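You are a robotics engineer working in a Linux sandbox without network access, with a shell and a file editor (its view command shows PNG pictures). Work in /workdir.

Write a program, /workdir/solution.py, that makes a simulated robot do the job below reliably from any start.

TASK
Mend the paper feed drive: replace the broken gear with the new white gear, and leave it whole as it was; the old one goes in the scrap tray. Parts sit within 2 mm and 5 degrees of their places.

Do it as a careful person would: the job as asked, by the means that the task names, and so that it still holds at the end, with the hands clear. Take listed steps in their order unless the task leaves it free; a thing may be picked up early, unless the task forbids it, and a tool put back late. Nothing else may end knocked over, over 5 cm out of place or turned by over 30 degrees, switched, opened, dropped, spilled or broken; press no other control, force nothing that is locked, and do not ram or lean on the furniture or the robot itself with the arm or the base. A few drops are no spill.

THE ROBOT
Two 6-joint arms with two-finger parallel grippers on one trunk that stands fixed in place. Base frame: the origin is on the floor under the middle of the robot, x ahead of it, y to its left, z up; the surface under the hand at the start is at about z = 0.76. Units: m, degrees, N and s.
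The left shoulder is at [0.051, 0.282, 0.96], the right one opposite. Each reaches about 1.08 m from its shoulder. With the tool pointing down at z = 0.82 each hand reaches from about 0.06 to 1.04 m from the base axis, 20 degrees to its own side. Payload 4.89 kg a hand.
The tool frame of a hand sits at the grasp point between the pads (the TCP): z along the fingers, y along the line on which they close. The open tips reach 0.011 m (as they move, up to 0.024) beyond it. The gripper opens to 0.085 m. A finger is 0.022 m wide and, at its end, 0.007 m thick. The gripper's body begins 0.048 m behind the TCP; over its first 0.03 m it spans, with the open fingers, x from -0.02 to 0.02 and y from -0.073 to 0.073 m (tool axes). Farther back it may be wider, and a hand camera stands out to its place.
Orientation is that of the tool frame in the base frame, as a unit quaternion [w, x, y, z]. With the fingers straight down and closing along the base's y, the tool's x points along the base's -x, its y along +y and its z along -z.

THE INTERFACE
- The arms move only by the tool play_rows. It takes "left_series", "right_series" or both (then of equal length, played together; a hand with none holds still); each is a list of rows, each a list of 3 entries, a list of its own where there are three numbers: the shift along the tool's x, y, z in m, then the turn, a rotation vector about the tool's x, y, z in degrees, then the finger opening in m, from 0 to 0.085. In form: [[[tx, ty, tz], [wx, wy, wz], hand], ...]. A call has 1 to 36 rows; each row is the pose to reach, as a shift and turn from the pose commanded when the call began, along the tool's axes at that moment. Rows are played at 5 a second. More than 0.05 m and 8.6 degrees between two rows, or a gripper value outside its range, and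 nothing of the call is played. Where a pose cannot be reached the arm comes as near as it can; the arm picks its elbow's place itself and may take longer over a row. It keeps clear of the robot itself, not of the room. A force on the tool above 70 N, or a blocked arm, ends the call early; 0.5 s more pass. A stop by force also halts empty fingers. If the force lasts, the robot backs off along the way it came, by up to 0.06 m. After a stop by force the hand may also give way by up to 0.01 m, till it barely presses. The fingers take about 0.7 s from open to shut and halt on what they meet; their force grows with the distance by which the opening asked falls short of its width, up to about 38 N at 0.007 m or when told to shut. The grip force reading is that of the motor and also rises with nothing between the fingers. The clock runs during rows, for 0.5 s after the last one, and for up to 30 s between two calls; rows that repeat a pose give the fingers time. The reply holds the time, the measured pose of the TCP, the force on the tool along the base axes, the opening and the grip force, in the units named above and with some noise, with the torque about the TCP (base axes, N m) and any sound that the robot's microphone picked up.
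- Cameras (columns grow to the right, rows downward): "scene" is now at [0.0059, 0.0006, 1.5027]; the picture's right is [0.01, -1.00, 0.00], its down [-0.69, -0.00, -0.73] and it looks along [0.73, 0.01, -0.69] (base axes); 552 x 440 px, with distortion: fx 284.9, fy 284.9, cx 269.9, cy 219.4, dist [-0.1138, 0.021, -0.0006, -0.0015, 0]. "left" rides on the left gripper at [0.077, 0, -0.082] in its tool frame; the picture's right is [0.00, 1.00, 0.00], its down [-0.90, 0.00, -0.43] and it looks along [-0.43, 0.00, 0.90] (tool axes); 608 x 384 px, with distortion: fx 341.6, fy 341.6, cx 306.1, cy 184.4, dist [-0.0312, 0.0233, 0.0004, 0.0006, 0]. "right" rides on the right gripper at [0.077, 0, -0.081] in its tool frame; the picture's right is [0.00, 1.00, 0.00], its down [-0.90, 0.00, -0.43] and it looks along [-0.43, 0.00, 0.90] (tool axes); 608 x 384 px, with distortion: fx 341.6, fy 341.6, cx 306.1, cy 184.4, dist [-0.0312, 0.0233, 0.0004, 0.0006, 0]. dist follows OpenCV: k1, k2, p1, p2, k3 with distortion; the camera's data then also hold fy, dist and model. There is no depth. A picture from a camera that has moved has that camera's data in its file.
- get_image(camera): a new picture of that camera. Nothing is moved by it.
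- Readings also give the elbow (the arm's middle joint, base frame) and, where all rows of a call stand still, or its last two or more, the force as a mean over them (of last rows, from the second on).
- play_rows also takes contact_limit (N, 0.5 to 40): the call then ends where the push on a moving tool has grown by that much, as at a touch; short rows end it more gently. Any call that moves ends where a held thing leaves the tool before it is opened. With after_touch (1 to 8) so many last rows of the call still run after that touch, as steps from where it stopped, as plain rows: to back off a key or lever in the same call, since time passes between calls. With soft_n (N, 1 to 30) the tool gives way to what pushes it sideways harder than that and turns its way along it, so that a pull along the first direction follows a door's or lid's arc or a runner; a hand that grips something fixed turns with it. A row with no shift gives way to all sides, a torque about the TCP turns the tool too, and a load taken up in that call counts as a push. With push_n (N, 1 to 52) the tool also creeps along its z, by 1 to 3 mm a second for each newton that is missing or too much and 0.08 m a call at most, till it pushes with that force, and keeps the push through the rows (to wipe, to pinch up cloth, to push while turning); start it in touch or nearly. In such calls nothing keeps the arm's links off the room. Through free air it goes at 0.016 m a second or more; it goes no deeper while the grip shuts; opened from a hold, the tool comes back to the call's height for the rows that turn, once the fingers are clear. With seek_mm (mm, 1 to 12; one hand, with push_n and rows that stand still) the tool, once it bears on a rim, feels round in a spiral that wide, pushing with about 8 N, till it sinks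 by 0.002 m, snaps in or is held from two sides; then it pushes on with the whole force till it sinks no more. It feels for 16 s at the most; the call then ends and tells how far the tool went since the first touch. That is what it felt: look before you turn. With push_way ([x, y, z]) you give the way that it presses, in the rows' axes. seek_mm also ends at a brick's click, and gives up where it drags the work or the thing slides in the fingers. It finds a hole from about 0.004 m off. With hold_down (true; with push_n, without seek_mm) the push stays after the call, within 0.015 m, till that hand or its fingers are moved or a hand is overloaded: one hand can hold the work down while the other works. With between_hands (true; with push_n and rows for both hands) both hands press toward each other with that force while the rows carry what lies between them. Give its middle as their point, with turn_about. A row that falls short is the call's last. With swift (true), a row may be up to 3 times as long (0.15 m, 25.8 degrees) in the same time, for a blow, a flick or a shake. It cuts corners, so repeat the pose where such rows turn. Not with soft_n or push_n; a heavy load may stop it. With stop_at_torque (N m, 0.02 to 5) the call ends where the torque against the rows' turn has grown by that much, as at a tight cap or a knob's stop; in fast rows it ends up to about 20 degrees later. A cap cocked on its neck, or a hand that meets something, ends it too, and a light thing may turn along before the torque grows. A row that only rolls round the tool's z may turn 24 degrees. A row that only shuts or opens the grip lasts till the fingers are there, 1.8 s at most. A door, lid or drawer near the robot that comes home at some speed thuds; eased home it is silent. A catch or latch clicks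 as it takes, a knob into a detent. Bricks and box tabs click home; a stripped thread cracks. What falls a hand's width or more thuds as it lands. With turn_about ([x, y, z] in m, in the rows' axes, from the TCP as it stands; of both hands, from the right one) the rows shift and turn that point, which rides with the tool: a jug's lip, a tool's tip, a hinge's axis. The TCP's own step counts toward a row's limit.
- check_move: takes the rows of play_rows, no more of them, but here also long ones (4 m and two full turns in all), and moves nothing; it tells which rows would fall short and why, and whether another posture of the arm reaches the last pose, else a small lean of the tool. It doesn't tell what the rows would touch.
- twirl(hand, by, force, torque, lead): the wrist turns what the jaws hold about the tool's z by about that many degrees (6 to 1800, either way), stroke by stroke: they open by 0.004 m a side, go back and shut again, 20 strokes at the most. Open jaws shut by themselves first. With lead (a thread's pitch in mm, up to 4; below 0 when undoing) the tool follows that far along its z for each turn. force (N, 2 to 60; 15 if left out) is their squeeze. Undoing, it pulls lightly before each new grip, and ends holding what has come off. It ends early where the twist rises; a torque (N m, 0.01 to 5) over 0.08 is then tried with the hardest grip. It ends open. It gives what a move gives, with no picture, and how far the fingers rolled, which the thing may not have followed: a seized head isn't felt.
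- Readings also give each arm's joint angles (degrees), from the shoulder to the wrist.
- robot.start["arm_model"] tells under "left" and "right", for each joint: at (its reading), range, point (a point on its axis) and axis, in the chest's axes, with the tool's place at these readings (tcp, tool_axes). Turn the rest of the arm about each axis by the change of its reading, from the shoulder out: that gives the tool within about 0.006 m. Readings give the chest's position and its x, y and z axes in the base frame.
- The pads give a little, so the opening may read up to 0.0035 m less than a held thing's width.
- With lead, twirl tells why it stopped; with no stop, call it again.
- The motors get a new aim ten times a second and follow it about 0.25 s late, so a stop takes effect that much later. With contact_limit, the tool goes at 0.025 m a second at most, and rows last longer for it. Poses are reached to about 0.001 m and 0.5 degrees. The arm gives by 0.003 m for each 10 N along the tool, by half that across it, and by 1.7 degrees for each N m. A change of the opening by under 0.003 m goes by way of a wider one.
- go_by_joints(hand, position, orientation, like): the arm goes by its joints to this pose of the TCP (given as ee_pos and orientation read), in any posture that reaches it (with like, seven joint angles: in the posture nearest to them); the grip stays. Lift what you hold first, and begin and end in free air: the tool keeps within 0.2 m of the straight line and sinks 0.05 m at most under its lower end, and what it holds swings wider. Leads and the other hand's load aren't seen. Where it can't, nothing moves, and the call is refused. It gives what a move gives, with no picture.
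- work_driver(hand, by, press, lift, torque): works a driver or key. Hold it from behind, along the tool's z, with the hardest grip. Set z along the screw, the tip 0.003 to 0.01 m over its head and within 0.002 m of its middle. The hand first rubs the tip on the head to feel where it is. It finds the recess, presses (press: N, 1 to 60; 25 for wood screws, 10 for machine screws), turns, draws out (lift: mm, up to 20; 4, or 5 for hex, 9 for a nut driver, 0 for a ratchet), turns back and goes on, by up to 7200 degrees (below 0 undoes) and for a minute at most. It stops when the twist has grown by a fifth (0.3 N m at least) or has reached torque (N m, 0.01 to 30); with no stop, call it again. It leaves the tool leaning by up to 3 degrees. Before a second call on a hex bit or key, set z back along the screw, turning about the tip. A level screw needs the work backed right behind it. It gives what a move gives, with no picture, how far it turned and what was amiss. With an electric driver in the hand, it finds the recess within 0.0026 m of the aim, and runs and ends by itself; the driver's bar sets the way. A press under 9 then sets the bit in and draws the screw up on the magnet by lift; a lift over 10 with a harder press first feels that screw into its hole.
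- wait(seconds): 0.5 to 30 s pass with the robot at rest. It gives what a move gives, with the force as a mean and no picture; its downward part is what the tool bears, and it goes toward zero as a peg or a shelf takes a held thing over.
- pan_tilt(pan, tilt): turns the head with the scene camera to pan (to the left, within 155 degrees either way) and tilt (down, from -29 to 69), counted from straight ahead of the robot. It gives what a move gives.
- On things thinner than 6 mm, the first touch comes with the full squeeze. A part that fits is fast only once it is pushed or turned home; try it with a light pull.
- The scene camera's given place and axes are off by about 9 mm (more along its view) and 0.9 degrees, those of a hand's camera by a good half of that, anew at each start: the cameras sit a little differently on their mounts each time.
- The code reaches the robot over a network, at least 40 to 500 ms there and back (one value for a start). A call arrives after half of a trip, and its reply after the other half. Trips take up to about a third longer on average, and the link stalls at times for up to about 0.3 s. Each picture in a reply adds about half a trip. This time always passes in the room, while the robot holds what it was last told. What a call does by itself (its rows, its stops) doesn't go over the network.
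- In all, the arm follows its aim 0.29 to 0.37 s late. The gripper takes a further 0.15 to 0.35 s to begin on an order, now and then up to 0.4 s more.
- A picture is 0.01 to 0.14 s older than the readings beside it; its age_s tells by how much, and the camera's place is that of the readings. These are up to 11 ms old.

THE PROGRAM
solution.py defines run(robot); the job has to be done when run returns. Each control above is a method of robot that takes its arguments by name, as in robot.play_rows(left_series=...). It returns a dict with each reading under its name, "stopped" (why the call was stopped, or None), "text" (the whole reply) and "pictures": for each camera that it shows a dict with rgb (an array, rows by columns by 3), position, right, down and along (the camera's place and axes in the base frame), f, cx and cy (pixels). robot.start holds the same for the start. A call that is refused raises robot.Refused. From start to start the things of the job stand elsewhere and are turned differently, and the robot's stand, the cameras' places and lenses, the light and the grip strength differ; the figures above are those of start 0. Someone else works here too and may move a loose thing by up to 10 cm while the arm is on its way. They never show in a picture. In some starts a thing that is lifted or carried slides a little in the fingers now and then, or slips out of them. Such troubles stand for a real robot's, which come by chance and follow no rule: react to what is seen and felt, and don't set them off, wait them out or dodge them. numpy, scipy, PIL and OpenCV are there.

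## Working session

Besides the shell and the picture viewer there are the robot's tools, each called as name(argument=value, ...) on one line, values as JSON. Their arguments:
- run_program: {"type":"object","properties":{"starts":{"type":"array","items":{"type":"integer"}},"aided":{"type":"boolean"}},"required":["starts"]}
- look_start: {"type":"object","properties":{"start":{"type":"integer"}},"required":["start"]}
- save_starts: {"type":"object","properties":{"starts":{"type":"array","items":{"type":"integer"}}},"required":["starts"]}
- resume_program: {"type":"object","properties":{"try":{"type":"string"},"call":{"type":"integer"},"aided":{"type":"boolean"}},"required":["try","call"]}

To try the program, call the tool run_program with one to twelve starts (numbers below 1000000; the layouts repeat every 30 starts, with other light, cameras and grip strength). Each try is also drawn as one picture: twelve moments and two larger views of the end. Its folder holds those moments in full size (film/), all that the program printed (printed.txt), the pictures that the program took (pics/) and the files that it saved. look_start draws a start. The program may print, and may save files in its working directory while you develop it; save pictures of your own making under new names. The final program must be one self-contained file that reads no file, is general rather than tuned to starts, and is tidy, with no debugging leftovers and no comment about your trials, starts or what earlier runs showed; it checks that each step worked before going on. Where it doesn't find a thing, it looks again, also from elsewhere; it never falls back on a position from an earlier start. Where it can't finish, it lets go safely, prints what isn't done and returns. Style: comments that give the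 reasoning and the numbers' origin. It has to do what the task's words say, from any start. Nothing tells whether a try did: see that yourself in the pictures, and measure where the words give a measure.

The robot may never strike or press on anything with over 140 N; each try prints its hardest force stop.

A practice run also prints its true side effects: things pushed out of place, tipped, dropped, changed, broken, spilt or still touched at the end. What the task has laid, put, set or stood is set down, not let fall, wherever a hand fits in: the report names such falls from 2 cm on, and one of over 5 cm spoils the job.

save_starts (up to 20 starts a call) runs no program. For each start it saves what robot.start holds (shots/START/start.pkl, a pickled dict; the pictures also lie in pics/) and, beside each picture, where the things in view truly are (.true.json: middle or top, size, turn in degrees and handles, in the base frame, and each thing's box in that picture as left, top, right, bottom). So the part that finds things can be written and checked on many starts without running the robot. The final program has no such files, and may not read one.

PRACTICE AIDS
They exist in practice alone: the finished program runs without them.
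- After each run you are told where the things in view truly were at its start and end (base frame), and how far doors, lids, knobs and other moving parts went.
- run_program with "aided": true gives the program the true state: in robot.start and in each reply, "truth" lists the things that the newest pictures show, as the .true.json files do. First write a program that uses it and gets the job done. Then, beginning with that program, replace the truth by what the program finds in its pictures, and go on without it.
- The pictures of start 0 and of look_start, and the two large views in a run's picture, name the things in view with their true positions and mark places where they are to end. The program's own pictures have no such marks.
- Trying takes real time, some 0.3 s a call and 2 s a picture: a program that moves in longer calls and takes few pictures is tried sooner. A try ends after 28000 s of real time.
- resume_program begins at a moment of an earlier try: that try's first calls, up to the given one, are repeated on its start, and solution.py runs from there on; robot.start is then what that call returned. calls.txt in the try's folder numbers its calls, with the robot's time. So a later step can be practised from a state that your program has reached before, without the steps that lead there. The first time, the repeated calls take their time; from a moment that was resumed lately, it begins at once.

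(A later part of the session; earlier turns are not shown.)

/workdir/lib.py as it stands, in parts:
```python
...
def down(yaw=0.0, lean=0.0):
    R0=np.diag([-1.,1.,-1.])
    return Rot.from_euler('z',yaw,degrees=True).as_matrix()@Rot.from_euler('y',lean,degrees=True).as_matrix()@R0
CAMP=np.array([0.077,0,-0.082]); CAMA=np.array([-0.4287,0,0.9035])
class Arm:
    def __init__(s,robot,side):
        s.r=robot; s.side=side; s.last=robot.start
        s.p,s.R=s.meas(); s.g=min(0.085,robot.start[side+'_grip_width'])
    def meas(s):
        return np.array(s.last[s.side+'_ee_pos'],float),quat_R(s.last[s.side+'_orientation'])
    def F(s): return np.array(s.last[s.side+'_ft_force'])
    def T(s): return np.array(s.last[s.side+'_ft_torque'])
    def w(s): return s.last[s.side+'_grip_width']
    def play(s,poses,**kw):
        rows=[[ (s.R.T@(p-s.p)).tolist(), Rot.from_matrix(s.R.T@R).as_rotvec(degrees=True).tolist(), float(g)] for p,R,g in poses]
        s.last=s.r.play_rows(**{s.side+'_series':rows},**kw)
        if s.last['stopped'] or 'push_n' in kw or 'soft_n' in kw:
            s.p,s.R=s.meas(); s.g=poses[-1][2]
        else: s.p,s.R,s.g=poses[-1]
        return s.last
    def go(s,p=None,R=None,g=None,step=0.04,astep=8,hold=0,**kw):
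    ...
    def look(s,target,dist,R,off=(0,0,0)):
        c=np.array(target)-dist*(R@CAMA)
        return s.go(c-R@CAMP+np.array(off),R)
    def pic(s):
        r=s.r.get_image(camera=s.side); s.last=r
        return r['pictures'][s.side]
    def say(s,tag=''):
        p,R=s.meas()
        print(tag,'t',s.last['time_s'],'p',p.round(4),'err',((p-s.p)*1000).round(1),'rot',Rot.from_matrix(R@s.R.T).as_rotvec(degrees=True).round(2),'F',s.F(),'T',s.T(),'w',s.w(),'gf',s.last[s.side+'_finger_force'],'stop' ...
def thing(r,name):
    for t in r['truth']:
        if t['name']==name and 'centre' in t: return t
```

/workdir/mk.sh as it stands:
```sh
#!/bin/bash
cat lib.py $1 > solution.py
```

run_program(starts=[0], aided=true)

```text
start 0: the program ran to its end; ended at 51 s after 38 calls; force stops 0; side effects: none; picture: runs/003_start0/film.png
truly, at the start (base frame, m): black gear middle [0.79, 0.043, 0.81], turned -90.0 degrees; white gear middle [0.672, 0.172, 0.777], turned -71.0 degrees; blue gear middle [0.79, -0.012, 0.816], turned -90.0 degrees; clear gear cover middle [0.79, 0.02, 0.82], turned -90.0 degrees; broken gear middle [0.79, 0.016, 0.814], turned -90.0 degrees; scrap tray top [0.721, -0.245, 0.764], turned -92.0 degrees; scrap tray middle [0.721, -0.245, 0.772], turned -92.0 degrees; gear peg board middle [0.695, 0.22, 0.768], turned -71.0 degrees
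truly, at the end (base frame, m): black gear middle [0.79, 0.043, 0.81], turned -90.0 degrees; white gear middle [0.672, 0.172, 0.777], turned -71.0 degrees; blue gear middle [0.79, -0.012, 0.816], turned -90.0 degrees; clear gear cover middle [0.79, 0.02, 0.82], turned -90.0 degrees; broken gear middle [0.79, 0.016, 0.814], turned -90.0 degrees; scrap tray top [0.721, -0.245, 0.764], turned -92.0 degrees; gear peg board middle [0.695, 0.22, 0.768], turned -71.0 degrees; leaflet middle [0.98, 0.199, 0.893], turned -98.0 degrees; scrap tray middle [0.721, -0.245, 0.772], turned -92.0 degrees
0.08 -0.02] F [-0.2  0.   0.3] T [ 0.03  0.05 -0.02] w 0.0851 gf 0.0 stop None ["left joints allow a turn about the tool's z of: [170.0, -170.0]"]
leaf t 14.4 p [0.8498 0.2988 0.9687] err [ 1.6 -1.2 -0.2] rot [ 0.   -0.15  0.  ] F [-0.4 -0.7  0.4] T [-0.02 -0.01 -0.02] w 0.0851 gf 0.0 stop None ["left joints allow a turn about the tool's z of: [170.0, -170.0]"]
drive t 18.9 p [0.7828 0.0456 0.9756] err [-40.7  25.6  12.5] rot [ 0.14 -8.56  0.09] F [0.1 0.7 0.3] T [ 0.    0.02 -0.02] w 0.0851 gf 0.0 stop None ['left hand out of reach, approached as far as the arm can: row 3 (row 3: joint 3 at its end (1 is at the shoulder); short by 0.013 m and 2.0 degrees)', "left joints allow a turn about the tool's z of: [190.0, -160.0]"]
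drive t 20.9 p [0.7933 0.0458 0.8975] err [-30.7  25.8  14.4] rot [ 0.14 -8.45  0.09] F [ 0.  -0.1 -0.6] T [0.01 0.03 0.05] w 0.0851 gf 0.0 stop None ["left joints allow a turn about the tool's z of: [190.0, -160.0]"]
drive t 23.0 p [0.7638 0.0475 0.8991] err [-30.3  27.5   7.5] rot [-0.23 -8.26  0.23] F [-0.1 -1.   0.6] T [-0.03  0.   -0.02] w 0.0851 gf 0.0 stop None ["left joints allow a turn about the tool's z of: [190.0, -150.0]"]
drive t 25.1 p [0.7338 0.047  0.8907] err [-29.7  27.    4.1] rot [-0.34 -8.24 -0.07] F [0.1 0.3 0.1] T [-0.01 -0.02 -0.03] w 0.0851 gf 0.1 stop None ["left joints allow a turn about the tool's z of: [190.0, -150.0]"]
drive t 27.6 p [0.7489 0.0563 0.8973] err [-30.8  26.    7.1] rot [-0.26 -8.5  -0.25] F [ 0.4  0.4 -0.1] T [-0.02  0.   -0.03] w 0.0851 gf 0.1 stop None ["left joints allow a turn about the tool's z of: [140.0, -200.0]"]
drive t 30.1 p [0.7598 0.0676 0.8963] err [-30.2  27.    7.6] rot [-0.26 -8.27 -0.19] F [-1.1  0.   0.6] T [ 0.   -0.05  0.01] w 0.0851 gf 0.0 stop None ["left joints allow a turn about the tool's z of: [90.0, -250.0]"]
drive t 32.2 p [0.7591 0.0305 0.8974] err [-30.9  27.    7.6] rot [-0.24 -8.48  0.15] F [-0.7  0.1  0. ] T [-0.01 -0.04  0.01] w 0.0851 gf 0.1 stop None ["left joints allow a turn about the tool's z of: [100.0, -240.0]"]
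drive t 37.1 p [0.7489 0.0364 0.8959] err [-30.8  26.7   5.7] rot [-0.04 -8.38  0.24] F [-0.2  0.6  0.9] T [-0.03  0.01  0.01] w 0.0851 gf 0.0 stop None ["left joints allow a turn about the tool's z of: [240.0, -100.0]"]
drive t 39.6 p [0.759  0.0263 0.8958] err [-31.   26.9   7.1] rot [ 0.09 -8.28  0.27] F [-0.7 -0.6  0.7] T [-0.01  0.   -0.02] w 0.0851 gf 0.0 stop None ["left joints allow a turn about the tool's z of: [290.0, -50.0]"]
taken
```

```bash
cd /workdir; ls runs/003_start0 runs/003_start0/pics; cat runs/003_start0/printed.txt | cut -c1-400; cat runs/003_start0/calls.txt | head -20; cat > mont.py <<'E'
import sys
from PIL import Image, ImageDraw
def mont(files,out,cols=3,rot=True,scale=1,crop=None):
    ims=[]
    for f in files:
        im=Image.open(f).convert('RGB')
        if crop: im=im.crop(crop)
        if rot and 'scene' not in f and 'film' not in f: im=im.rotate(180)
        if scale!=1: im=im.resize((int(im.width*scale),int(im.height*scale)),Image.BICUBIC)
        ImageDraw.Draw(im).text((2,2),'/'.join(f.split('/')[-3:]),fill=(255,255,0))
        ims.append(im)
    w=max(i.width for i in ims);h=max(i.height for i in ims)
    W=Image.new('RGB',(w*cols,h*((len(ims)+cols-1)//cols)))
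    for i,im in enumerate(ims): W.paste(im,(w*(i%cols),h*(i//cols)))
    W.save(out)
if __name__=='__main__':
    import argparse
    a=argparse.ArgumentParser();a.add_argument('out');a.add_argument('f',nargs='+');a.add_argument('-c',type=int,default=3);a.add_argument('-s',type=float,default=1);a.add_argument('-n',action='store_true');a.add_argument('-b',default=None)
    a=a.parse_args();mont(a.f,a.out,a.c,not a.n,a.s,tuple(map(int,a.b.split(','))) if a.b else None)
E
```

```text
runs/003_start0:
calls.txt
film
film.png
pics
printed.txt
solution.py

runs/003_start0/pics:
000_left.json
000_left.png
000_right.json
000_right.png
000_scene.json
000_scene.png
002_left.json
002_left.png
005_left.json
005_left.png
007_left.json
007_left.png
009_left.json
009_left.png
012_left.json
012_left.png
014_left.json
014_left.png
018_left.json
018_left.png
020_left.json
020_left.png
022_left.json
022_left.png
025_left.json
025_left.png
027_left.json
027_left.png
030_left.json
030_left.png
032_left.json
032_left.png
035_left.json
035_left.png
037_left.json
037_left.png
041_left.json
041_left.png
043_left.json
043_left.png
046_left.json
046_left.png
[{'name': 'black gear', 'centre': [0.79, 0.043, 0.81], 'size': [0.039, 0.039, 0.014], 'yaw': -90.0, 'tilt': 0, 'foot_top_z': [0.803, 0.817]}, {'name': 'white gear', 'centre': [0.672, 0.172, 0.777], 'size': [0.039, 0.039, 0.022], 'yaw': -71.0, 'tilt': 0, 'foot_top_z': [0.766, 0.788]}, {'name': 'blue gear', 'centre': [0.79, -0.012, 0.816], 'size': [0.044, 0.044, 0.027], 'yaw': -90.0, 'tilt': 0, 'foo
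leaf t 3.4 p [0.9279 0.0798 1.0888] err [-0.3 -0.2 -0.1] rot [ 0.02 -0.15 -0.11] F [ 0.1 -0.6  0.4] T [ 0.03 -0.02  0.03] w 0.0851 gf 0.1 stop None ["left joints allow a turn about the tool's z of: [180.0, -160.0]"]
leaf t 5.6 p [0.8472 0.0777 0.969 ] err [-1.  -2.3  0.1] rot [ 0.   -0.17  0.  ] F [-0.6  0.  -0.1] T [-0.01  0.02  0.01] w 0.0851 gf 0.1 stop None ["left joints allow a turn about the tool's z of: [190.0, -160.0]"]
leaf t 7.9 p [0.9262 0.19   1.0876] err [-2.   0.  -1.3] rot [-0.11  0.08 -0.02] F [0.1 0.  0.3] T [-0.01  0.   -0.01] w 0.0851 gf 0.0 stop None ["left joints allow a turn about the tool's z of: [180.0, -160.0]"]
leaf t 10.0 p [0.8482 0.19   0.9696] err [0.  0.  0.7] rot [ 0.   -0.17  0.  ] F [-0.4 -0.3  0.5] T [ 0.03 -0.06  0.01] w 0.0851 gf 0.1 stop None ["left joints allow a turn about the tool's z of: [180.0, -160.0]"]
leaf t 12.3 p [0.928  0.3003 1.0896] err [-0.2  0.3  0.7] rot [-0.11  0.08 -0.02] F [-0.2  0.   0.3] T [ 0.03  0.05 -0.02] w 0.0851 gf 0.0 stop None ["left joints allow a turn about the tool's z of: [170.0, -170.0]"]
leaf t 14.4 p [0.8498 0.2988 0.9687] err [ 1.6 -1.2 -0.2] rot [ 0.   -0.15  0.  ] F [-0.4 -0.7  0.4] T [-0.02 -0.01 -0.02] w 0.0851 gf 0.0 stop None ["left joints allow a turn about the tool's z of: [170.0, -170.0]"]
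drive t 18.9 p [0.7828 0.0456 0.9756] err [-40.7  25.6  12.5] rot [ 0.14 -8.56  0.09] F [0.1 0.7 0.3] T [ 0.    0.02 -0.02] w 0.0851 gf 0.0 stop None ['left hand out of reach, approached as far as the arm can: row 3 (row 3: joint 3 at its end (1 is at the shoulder); short by 0.013 m and 2.0 degrees)', "left joints allow a turn about the tool's z of: [190.0, -160.0]"]
drive t 20.9 p [0.7933 0.0458 0.8975] err [-30.7  25.8  14.4] rot [ 0.14 -8.45  0.09] F [ 0.  -0.1 -0.6] T [0.01 0.03 0.05] w 0.0851 gf 0.0 stop None ["left joints allow a turn about the tool's z of: [190.0, -160.0]"]
drive t 23.0 p [0.7638 0.0475 0.8991] err [-30.3  27.5   7.5] rot [-0.23 -8.26  0.23] F [-0.1 -1.   0.6] T [-0.03  0.   -0.02] w 0.0851 gf 0.0 stop None ["left joints allow a turn about the tool's z of: [190.0, -150.0]"]
drive t 25.1 p [0.7338 0.047  0.8907] err [-29.7  27.    4.1] rot [-0.34 -8.24 -0.07] F [0.1 0.3 0.1] T [-0.01 -0.02 -0.03] w 0.0851 gf 0.1 stop None ["left joints allow a turn about the tool's z of: [190.0, -150.0]"]
drive t 27.6 p [0.7489 0.0563 0.8973] err [-30.8  26.    7.1] rot [-0.26 -8.5  -0.25] F [ 0.4  0.4 -0.1] T [-0.02  0.   -0.03] w 0.0851 gf 0.1 stop None ["left joints allow a turn about the tool's z of: [140.0, -200.0]"]
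drive t 30.1 p [0.7598 0.0676 0.8963] err [-30.2  27.    7.6] rot [-0.26 -8.27 -0.19] F [-1.1  0.   0.6] T [ 0.   -0.05  0.01] w 0.0851 gf 0.0 stop None ["left joints allow a turn about the tool's z of: [90.0, -250.0]"]
drive t 32.2 p [0.7591 0.0305 0.8974] err [-30.9  27.    7.6] rot [-0.24 -8.48  0.15] F [-0.7  0.1  0. ] T [-0.01 -0.04  0.01] w 0.0851 gf 0.1 stop None ["left joints allow a turn about the tool's z of: [100.0, -240.0]"]
drive t 37.1 p [0.7489 0.0364 0.8959] err [-30.8  26.7   5.7] rot [-0.04 -8.38  0.24] F [-0.2  0.6  0.9] T [-0.03  0.01  0.01] w 0.0851 gf 0.0 stop None ["left joints allow a turn about the tool's z of: [240.0, -100.0]"]
drive t 39.6 p [0.759  0.0263 0.8958] err [-31.   26.9   7.1] rot [ 0.09 -8.28  0.27] F [-0.7 -0.6  0.7] T [-0.01  0.   -0.02] w 0.0851 gf 0.0 stop None ["left joints allow a turn about the tool's z of: [290.0, -50.0]"]
taken
1 3.4 s play_rows
2 3.7 s get_image
3 5.6 s play_rows
4 5.9 s get_image
5 7.9 s play_rows
6 8.2 s get_image
7 10.0 s play_rows
8 10.3 s get_image
9 12.3 s play_rows
10 12.6 s get_image
11 14.4 s play_rows
12 14.7 s get_image
13 17.1 s play_rows
14 18.9 s play_rows
15 19.2 s get_image
16 20.9 s play_rows
17 21.2 s get_image
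18 23.0 s play_rows
19 23.3 s get_image
20 25.1 s play_rows
```

```bash
cd /workdir; P=runs/003_start0/pics; python3 mont.py pics/m1.png $P/012_left.png $P/007_left.png $P/002_left.png $P/014_left.png $P/009_left.png $P/005_left.png;  python3 mont.py pics/m2.png $P/0{18,20,22,25,27,30,32,35,37,41,43,46}_left.png
```

```text
(no output)
```

View /workdir/pics/m1.png

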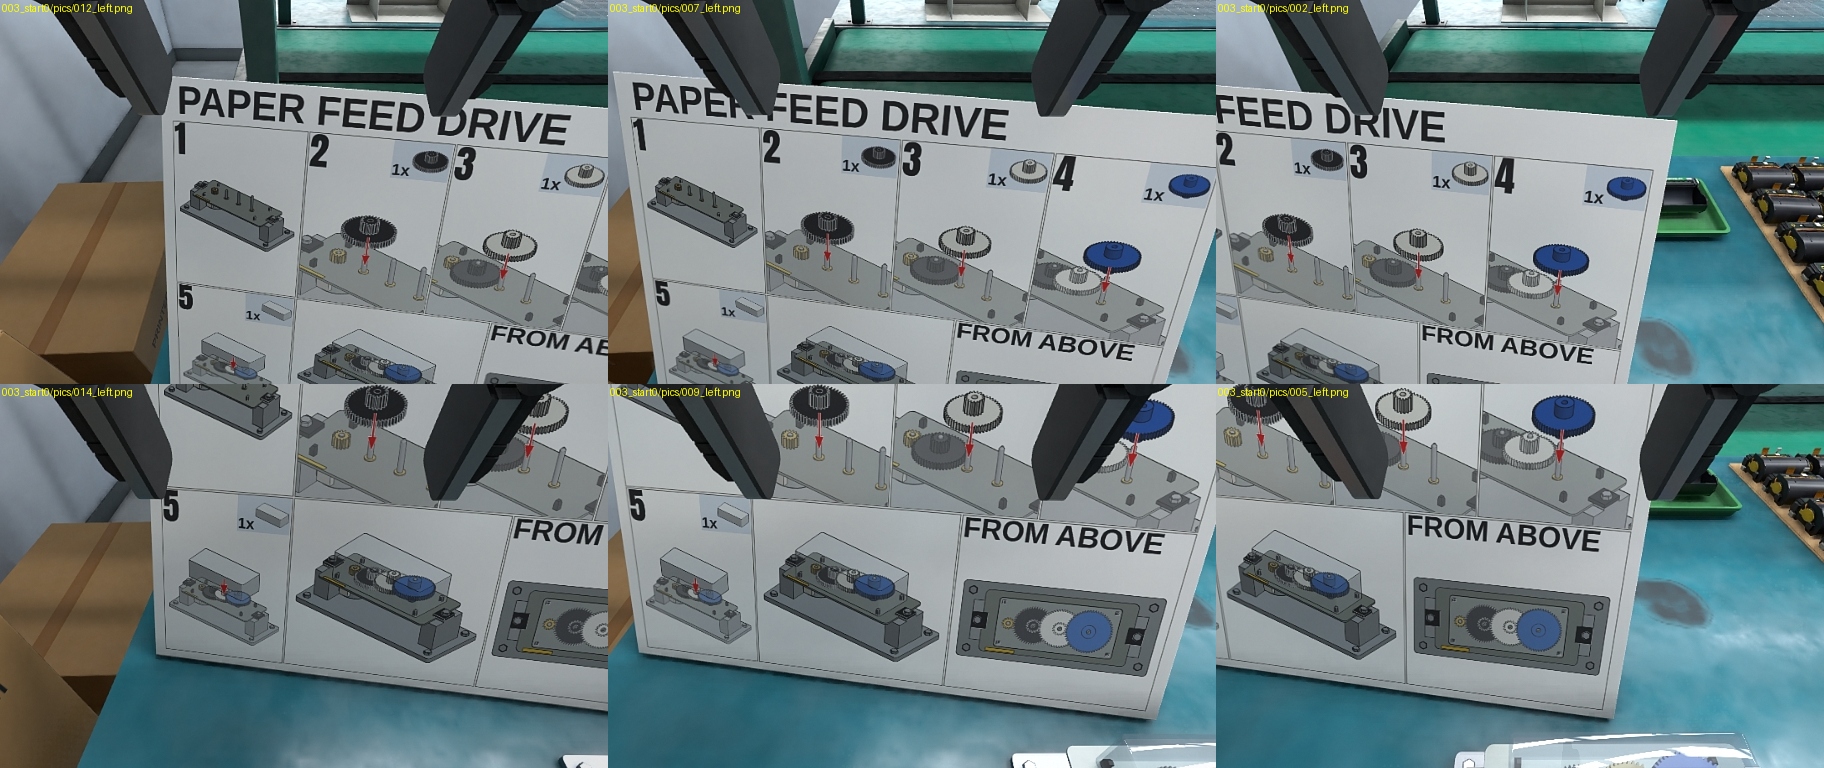

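View /workdir/pics/m2.png

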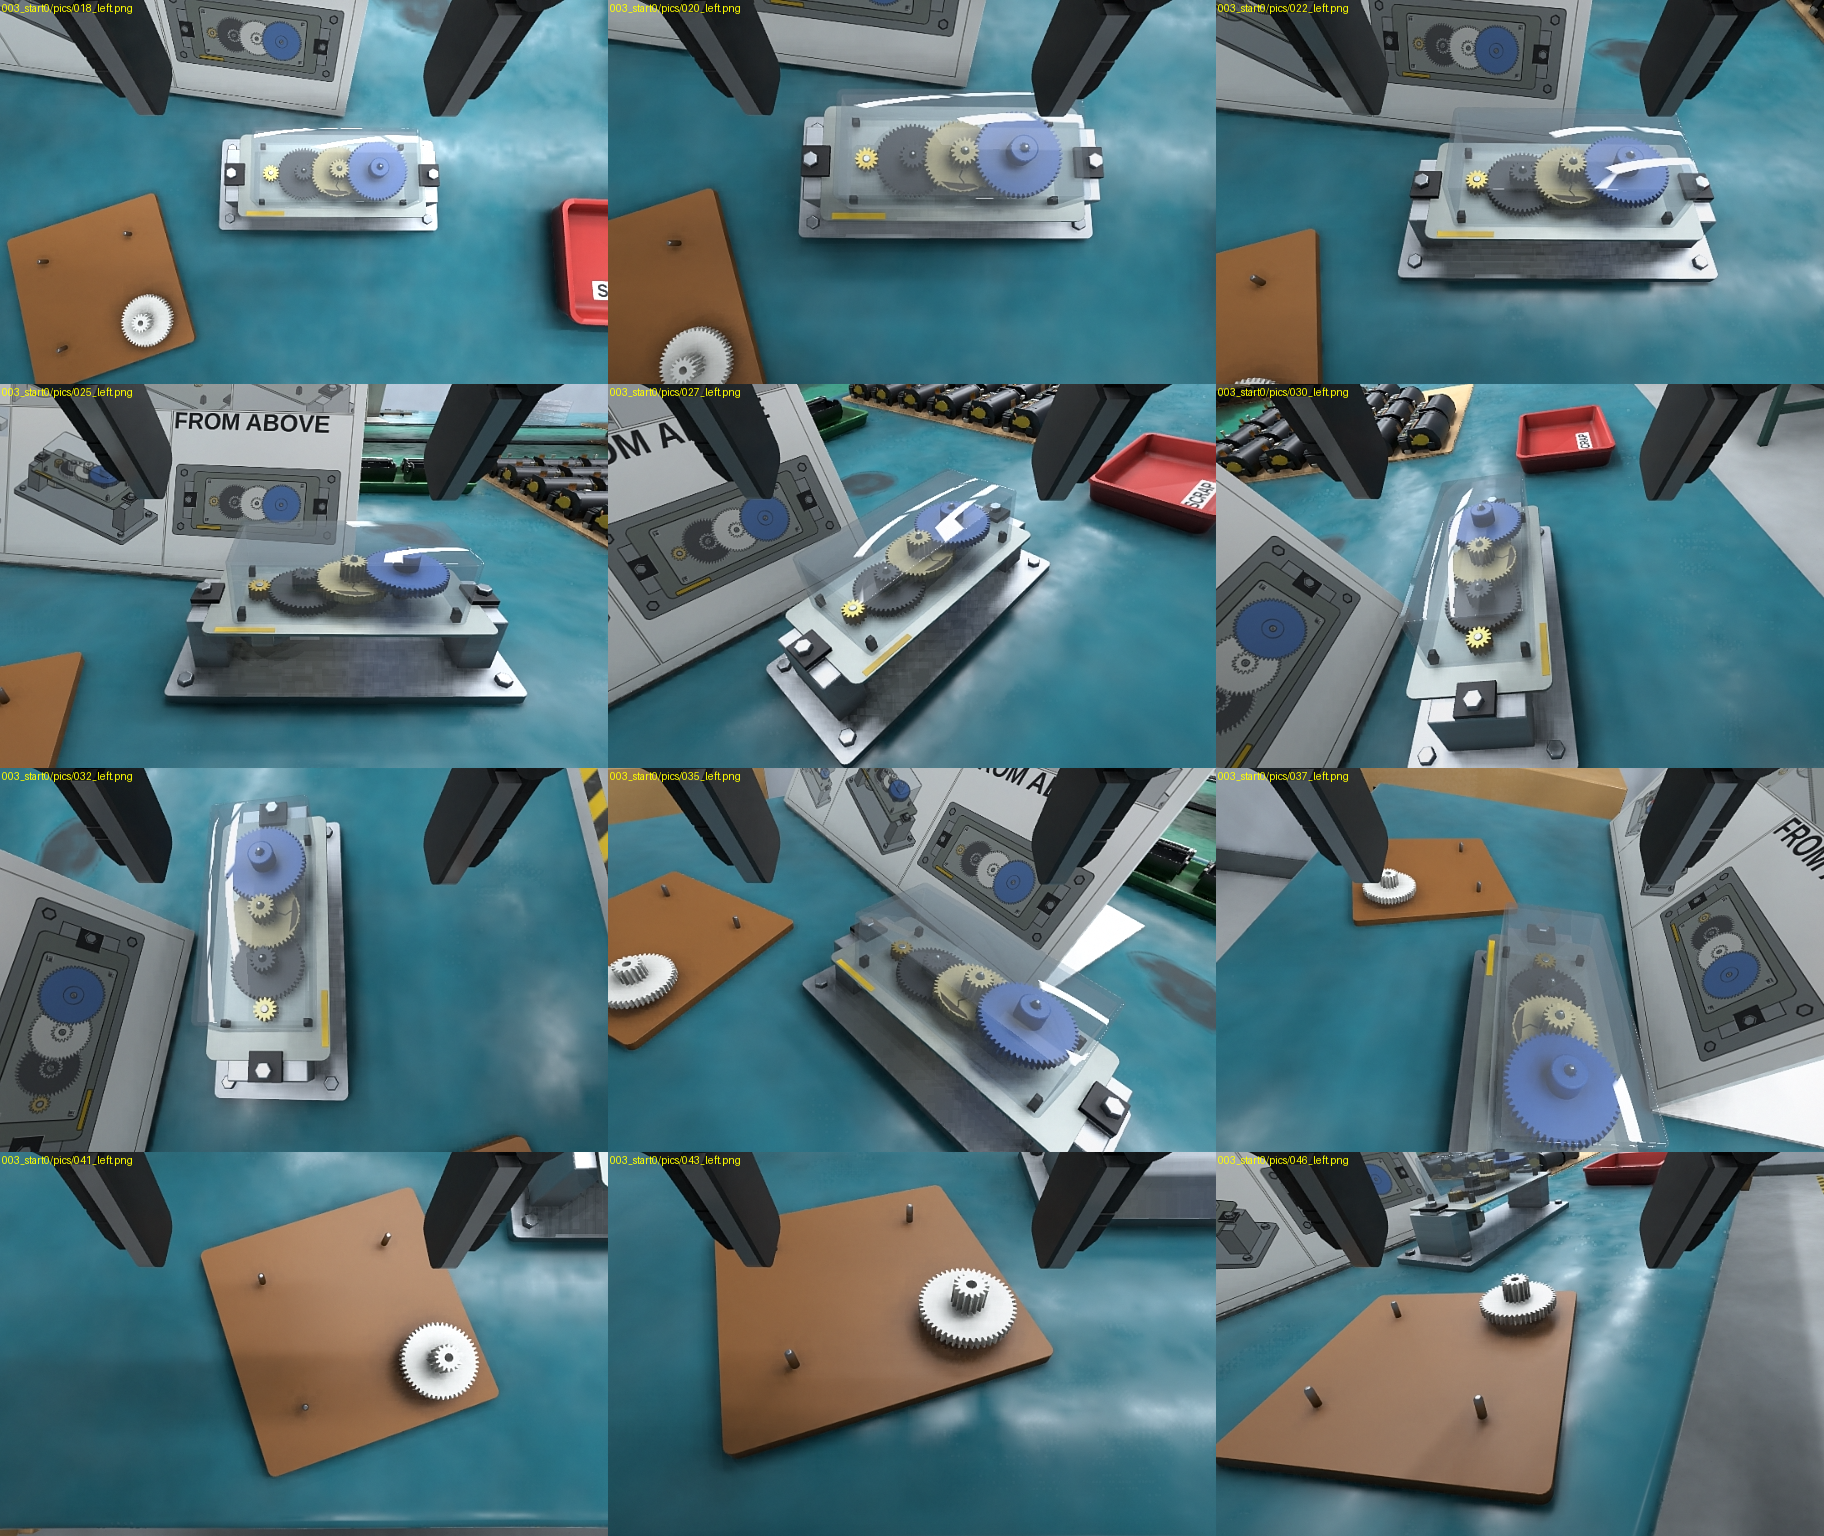

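```bash
cd /workdir; P=runs/003_start0/pics; python3 - <<'E'
from PIL import Image
P='runs/003_start0/pics/'
def c(n,box,s): 
    im=Image.open(P+n+'_left.png').rotate(180).crop(box); return im.resize((im.width*s,im.height*s),Image.LANCZOS)
W=Image.new('RGB',(1800,1500))
W.paste(c('020',(180,70,510,250),5),(0,0))
W.paste(c('025',(170,120,530,270),4),(0,900))
W.save('pics/m1.png')
W=Image.new('RGB',(1800,1500))
W.paste(c('009',(140,130,570,310),4),(0,0))
W.paste(c('007',(20,130,600,330),3),(0,760))
W.save('pics/m2.png')
E
```

```text
(no output)
```

View /workdir/pics/m1.png

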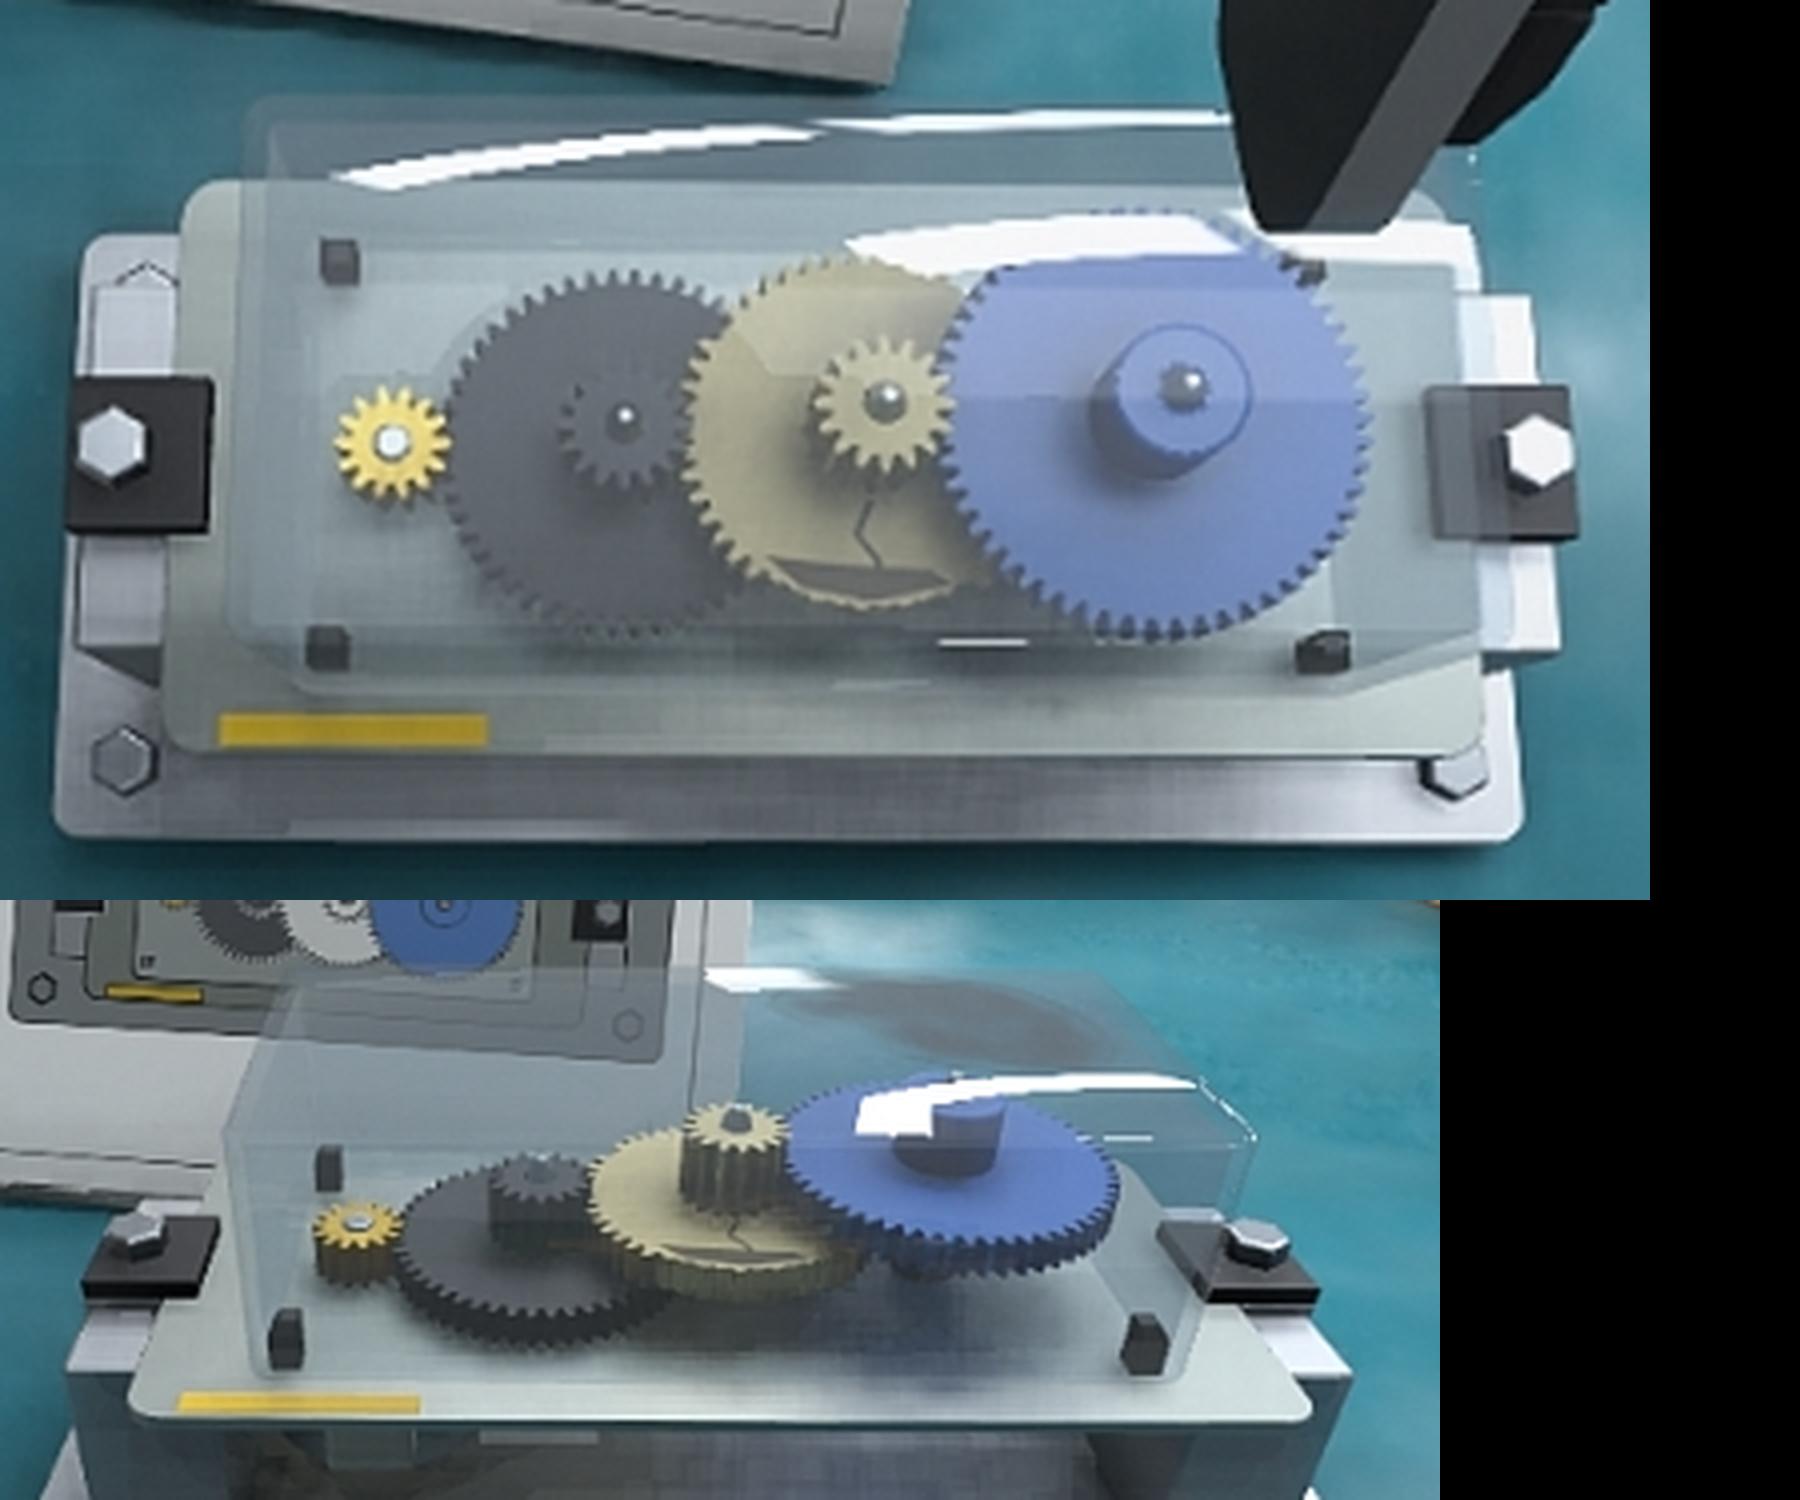

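View /workdir/pics/m2.png

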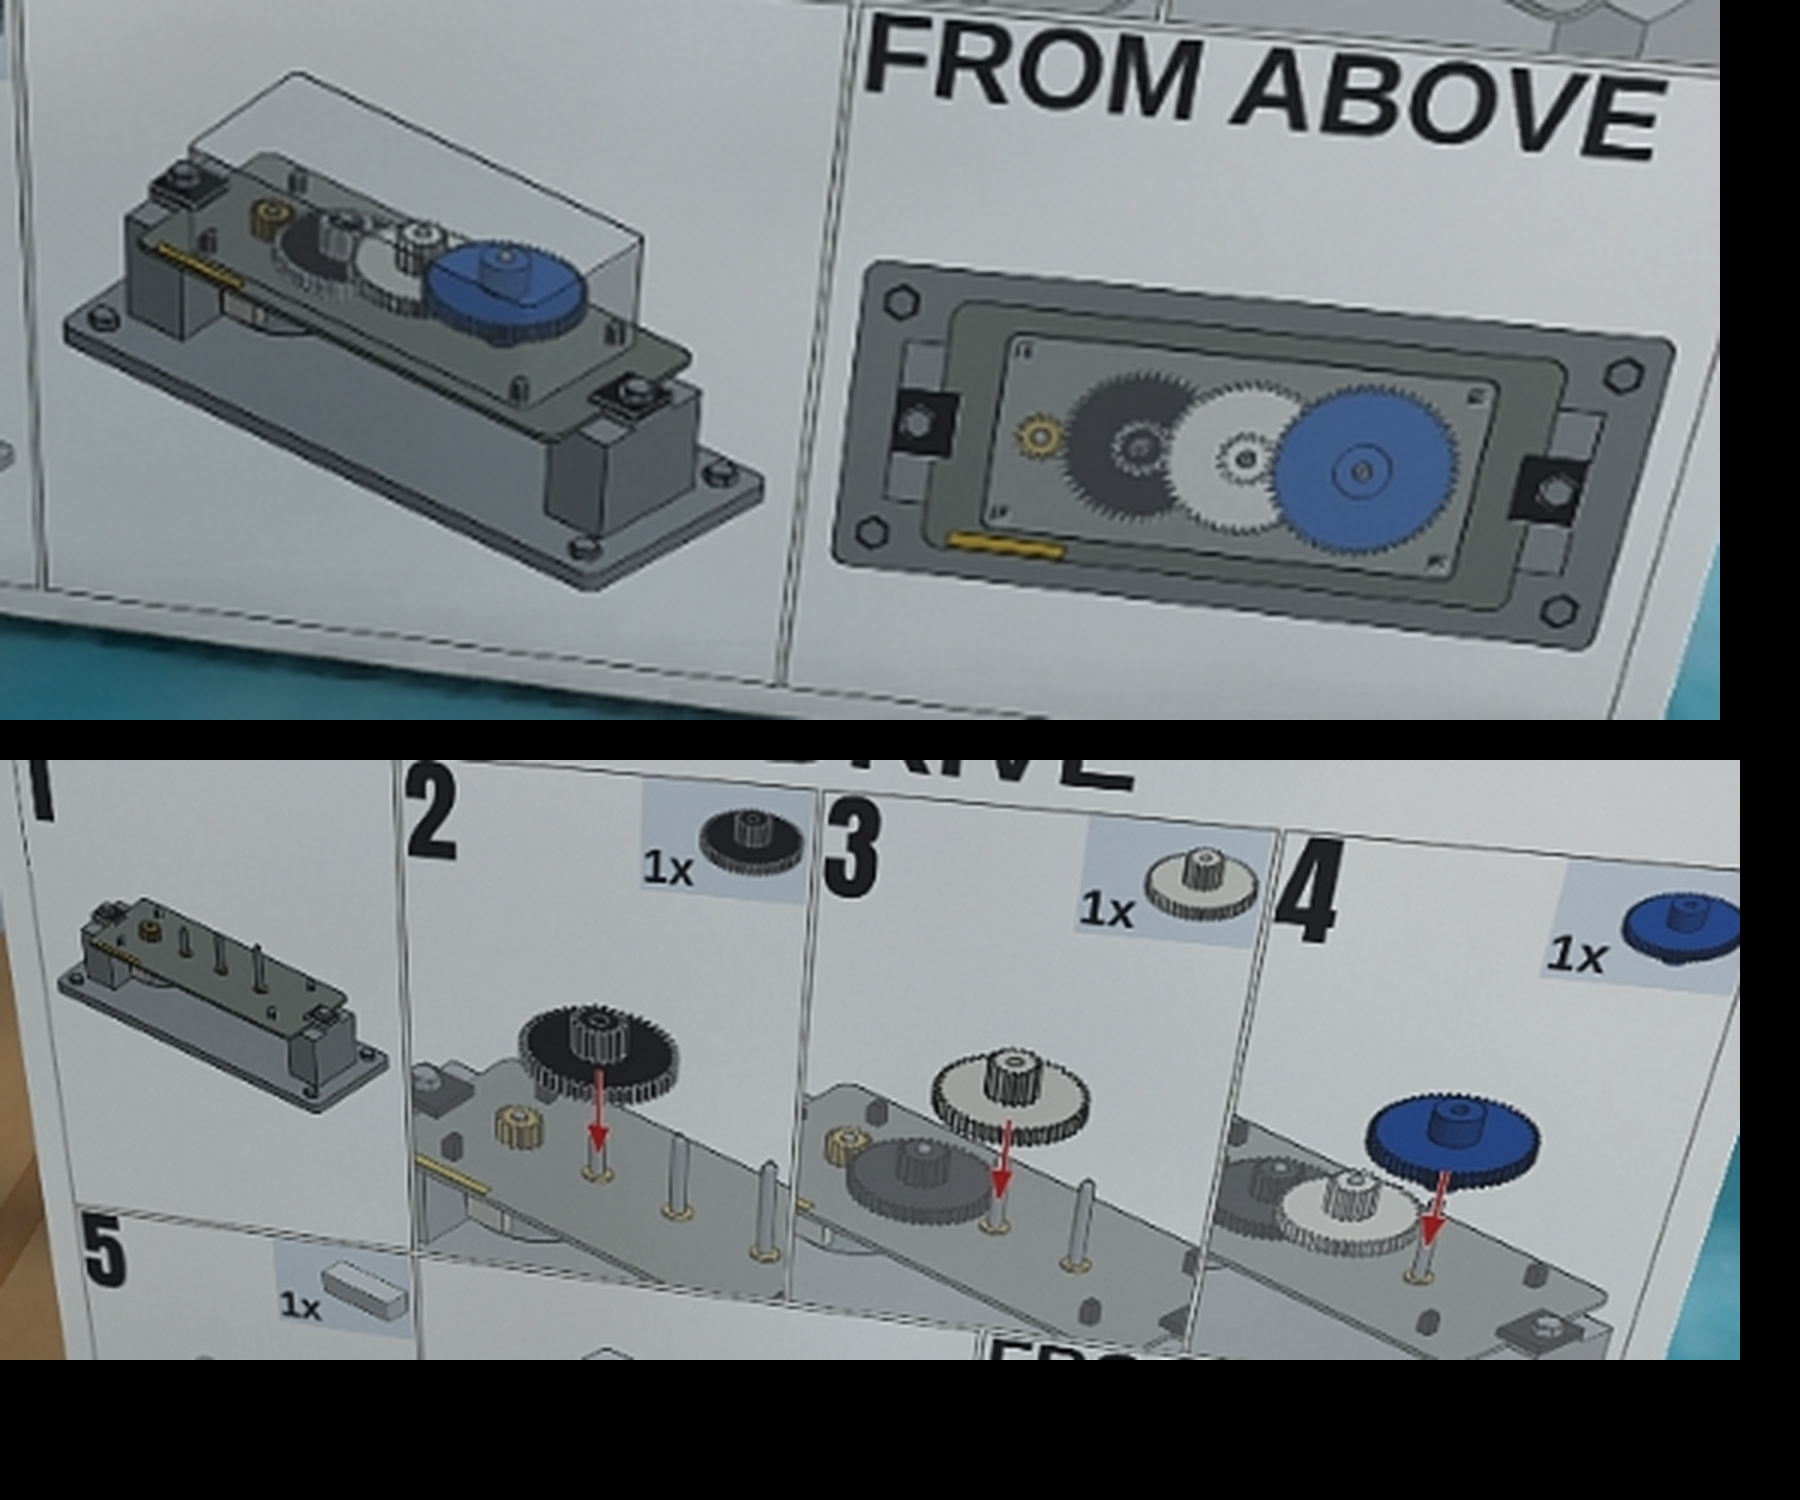

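```bash
cd /workdir; python3 - <<'E'
s=open('lib.py').read()
s=s.replace("if s.last['stopped'] or 'push_n' in kw or 'soft_n' in kw:","if s.last['stopped'] or 'push_n' in kw or 'soft_n' in kw or 'out of reach' in s.last['text']:")
s=s.replace("""        return r['pictures'][s.side]
""","""        p,R=s.meas()
        LOG.append(dict(tag=tag,side=s.side,p=p,R=R,w=s.w(),pic=r['pictures'][s.side],truth=r.get('truth')))
        return r['pictures'][s.side]
    def wait(s,t=0.5):
        s.last=s.r.wait(seconds=t); return s.last
""").replace("def pic(s):","def pic(s,tag=''):")
s=s.replace("class Arm:","LOG=[]\ndef dump(n='log.pkl'): pickle.dump(LOG,open(n,'wb'))\nclass Arm:")
s=s.replace("('left_','right_','chest','head','time_s')","('left_','right_','chest','head','time_s','left joints','right joints')")
s+='''
def tr(r,*names):
    for n in names:
        t=thing(r,n)
        if t: print('     ',n,t['centre'],'yaw',t['yaw'],'tilt',t['tilt'],t['foot_top_z'])
'''
open('lib.py','w').write(s)
E
cat > e2.py <<'E'
def run(robot):
  try:
    L=Arm(robot,'left')
    c=np.array([0.79,0.02,0.82])
    L.go([0.76,0.1,0.98],down(-90)); L.say('a'); L.wait(); L.say('a'); L.wait(); L.say('a')
    L.go([0.79,0.02,0.88],down(-90),hold=2); L.say('over'); L.pic('cover')
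    L.go([0.79,0.02,0.833],g=0.075,step=0.015,hold=2); L.say('down'); L.pic('cover')
    L.go(g=0.0,hold=2); L.say('grip'); L.pic('cover held')
    for dz in (0.003,0.005,0.01,0.04):
        L.go(L.p+[0,0,dz],step=0.005,hold=2); L.say('lift')
    L.pic('cover held'); tr(L.last,'clear gear cover','blue gear')
    L.go([0.67,0.0,L.p[2]],step=0.03); L.go([0.67,0.0,0.80],step=0.02,hold=2); L.say('low'); L.pic('cover held')
    L.go([0.67,0.0,0.785],step=0.002,contact_limit=4); L.say('touch'); L.wait(); L.say('touch')
    L.go(g=0.08,hold=2); L.say('open'); L.pic('cover table');tr(L.last,'clear gear cover')
    L.go(L.p+[0,0,0.07],hold=2);L.pic('cover table')
    L.go([0.70,0.02,0.92],down(0),g=0.085,hold=2);L.pic('cover table')
    c=np.array([0.79,0.02,0.81])
    for d,yaw,lean in ((0.18,0,20),(0.16,0,0),(0.17,0,-25),(0.16,-45,0),(0.16,-90,0),(0.17,-90,20),(0.16,-135,0),(0.16,45,0),(0.16,90,0)):
        L.look(c,d,down(yaw,lean)); L.wait(); L.say('drive'); L.pic('open')
  finally: dump()
E
./mk.sh e2.py
```

```text
(no output)
```

run_program(starts=[0], aided=true)

```text
start 0: the program crashed; ended at 9 s after 5 calls; force stops 0; side effects: none; picture: runs/004_start0/film.png
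truly, at the start (base frame, m): black gear middle [0.79, 0.043, 0.81], turned -90.0 degrees; white gear middle [0.672, 0.172, 0.777], turned -71.0 degrees; blue gear middle [0.79, -0.012, 0.816], turned -90.0 degrees; clear gear cover middle [0.79, 0.02, 0.82], turned -90.0 degrees; broken gear middle [0.79, 0.016, 0.814], turned -90.0 degrees; scrap tray top [0.721, -0.245, 0.764], turned -92.0 degrees; scrap tray middle [0.721, -0.245, 0.772], turned -92.0 degrees; gear peg board middle [0.695, 0.22, 0.768], turned -71.0 degrees
truly, at the end (base frame, m): black gear middle [0.79, 0.043, 0.81], turned -90.0 degrees; white gear middle [0.672, 0.172, 0.777], turned -71.0 degrees; blue gear middle [0.79, -0.012, 0.816], turned -90.0 degrees; clear gear cover middle [0.79, 0.02, 0.82], turned -90.0 degrees; broken gear middle [0.79, 0.016, 0.814], turned -90.0 degrees; scrap tray top [0.721, -0.245, 0.764], turned -92.0 degrees; gear peg board middle [0.695, 0.22, 0.768], turned -71.0 degrees; leaflet middle [0.98, 0.199, 0.893], turned -98.0 degrees; scrap tray middle [0.721, -0.245, 0.772], turned -92.0 degrees; printer module middle [0.908, -0.319, 0.779], turned 88.0 degrees; small module board middle [0.927, -0.319, 0.786], turned 88.0 degrees; printer module middle [0.976, -0.32, 0.779], turned 89.0 degrees; small module board middle [0.995, -0.321, 0.786], turned 89.0 degrees; green module tray middle [1.18, -0.07, 0.769], turned -90.0 degrees; tested printer module middle [1.192, -0.07, 0.78], turned -92.0 degrees; printer module middle [1.043, -0.319, 0.779], turned 90.0 degrees
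a t 3.4 p [0.7604 0.1    0.9795] err [ 0.4  0.  -0.5] rot [ 0.08 -0.08 -0.  ] F [ 0.4 -0.5  0.4] T [0.02 0.   0.03] w 0.0851 gf 0.1 stop None []
a t 4.7 p [0.7602 0.0999 0.9797] err [ 0.2 -0.1 -0.3] rot [ 0.08 -0.08  0.16] F [ 0.   0.1 -0.1] T [ 0.01  0.   -0.01] w 0.0851 gf 0.1 stop None []
a t 5.9 p [0.7602 0.0999 0.9797] err [ 0.2 -0.1 -0.3] rot [ 0.08 -0.08  0.16] F [ 0.4 -0.1  0.8] T [-0.03 -0.01  0.  ] w 0.0851 gf 0.1 stop None []
over t 8.0 p [0.7895 0.0178 0.8796] err [-0.5 -2.2 -0.4] rot [ 0.08 -0.24  0.08] F [ 0.  -0.8  0.4] T [ 0.01  0.03 -0.02] w 0.0851 gf 0.1 stop None []
Traceback (most recent call last):
  File "solution.py", line 63, in run
    L.go([0.79,0.02,0.88],down(-90),hold=2); L.say('over'); L.pic('cover')
                                                            ~~~~~^^^^^^^^^
  File "solution.py", line 42, in pic
    p,R=s.meas()
        ~~~~~~^^
  File "solution.py", line 16, in meas
    return np.array(s.last[s.side+'_ee_pos'],float),quat_R(s.last[s.side+'_orientation'])
                    ~~~~~~^^^^^^^^^^^^^^^^^^
KeyError: 'left_ee_pos'
```

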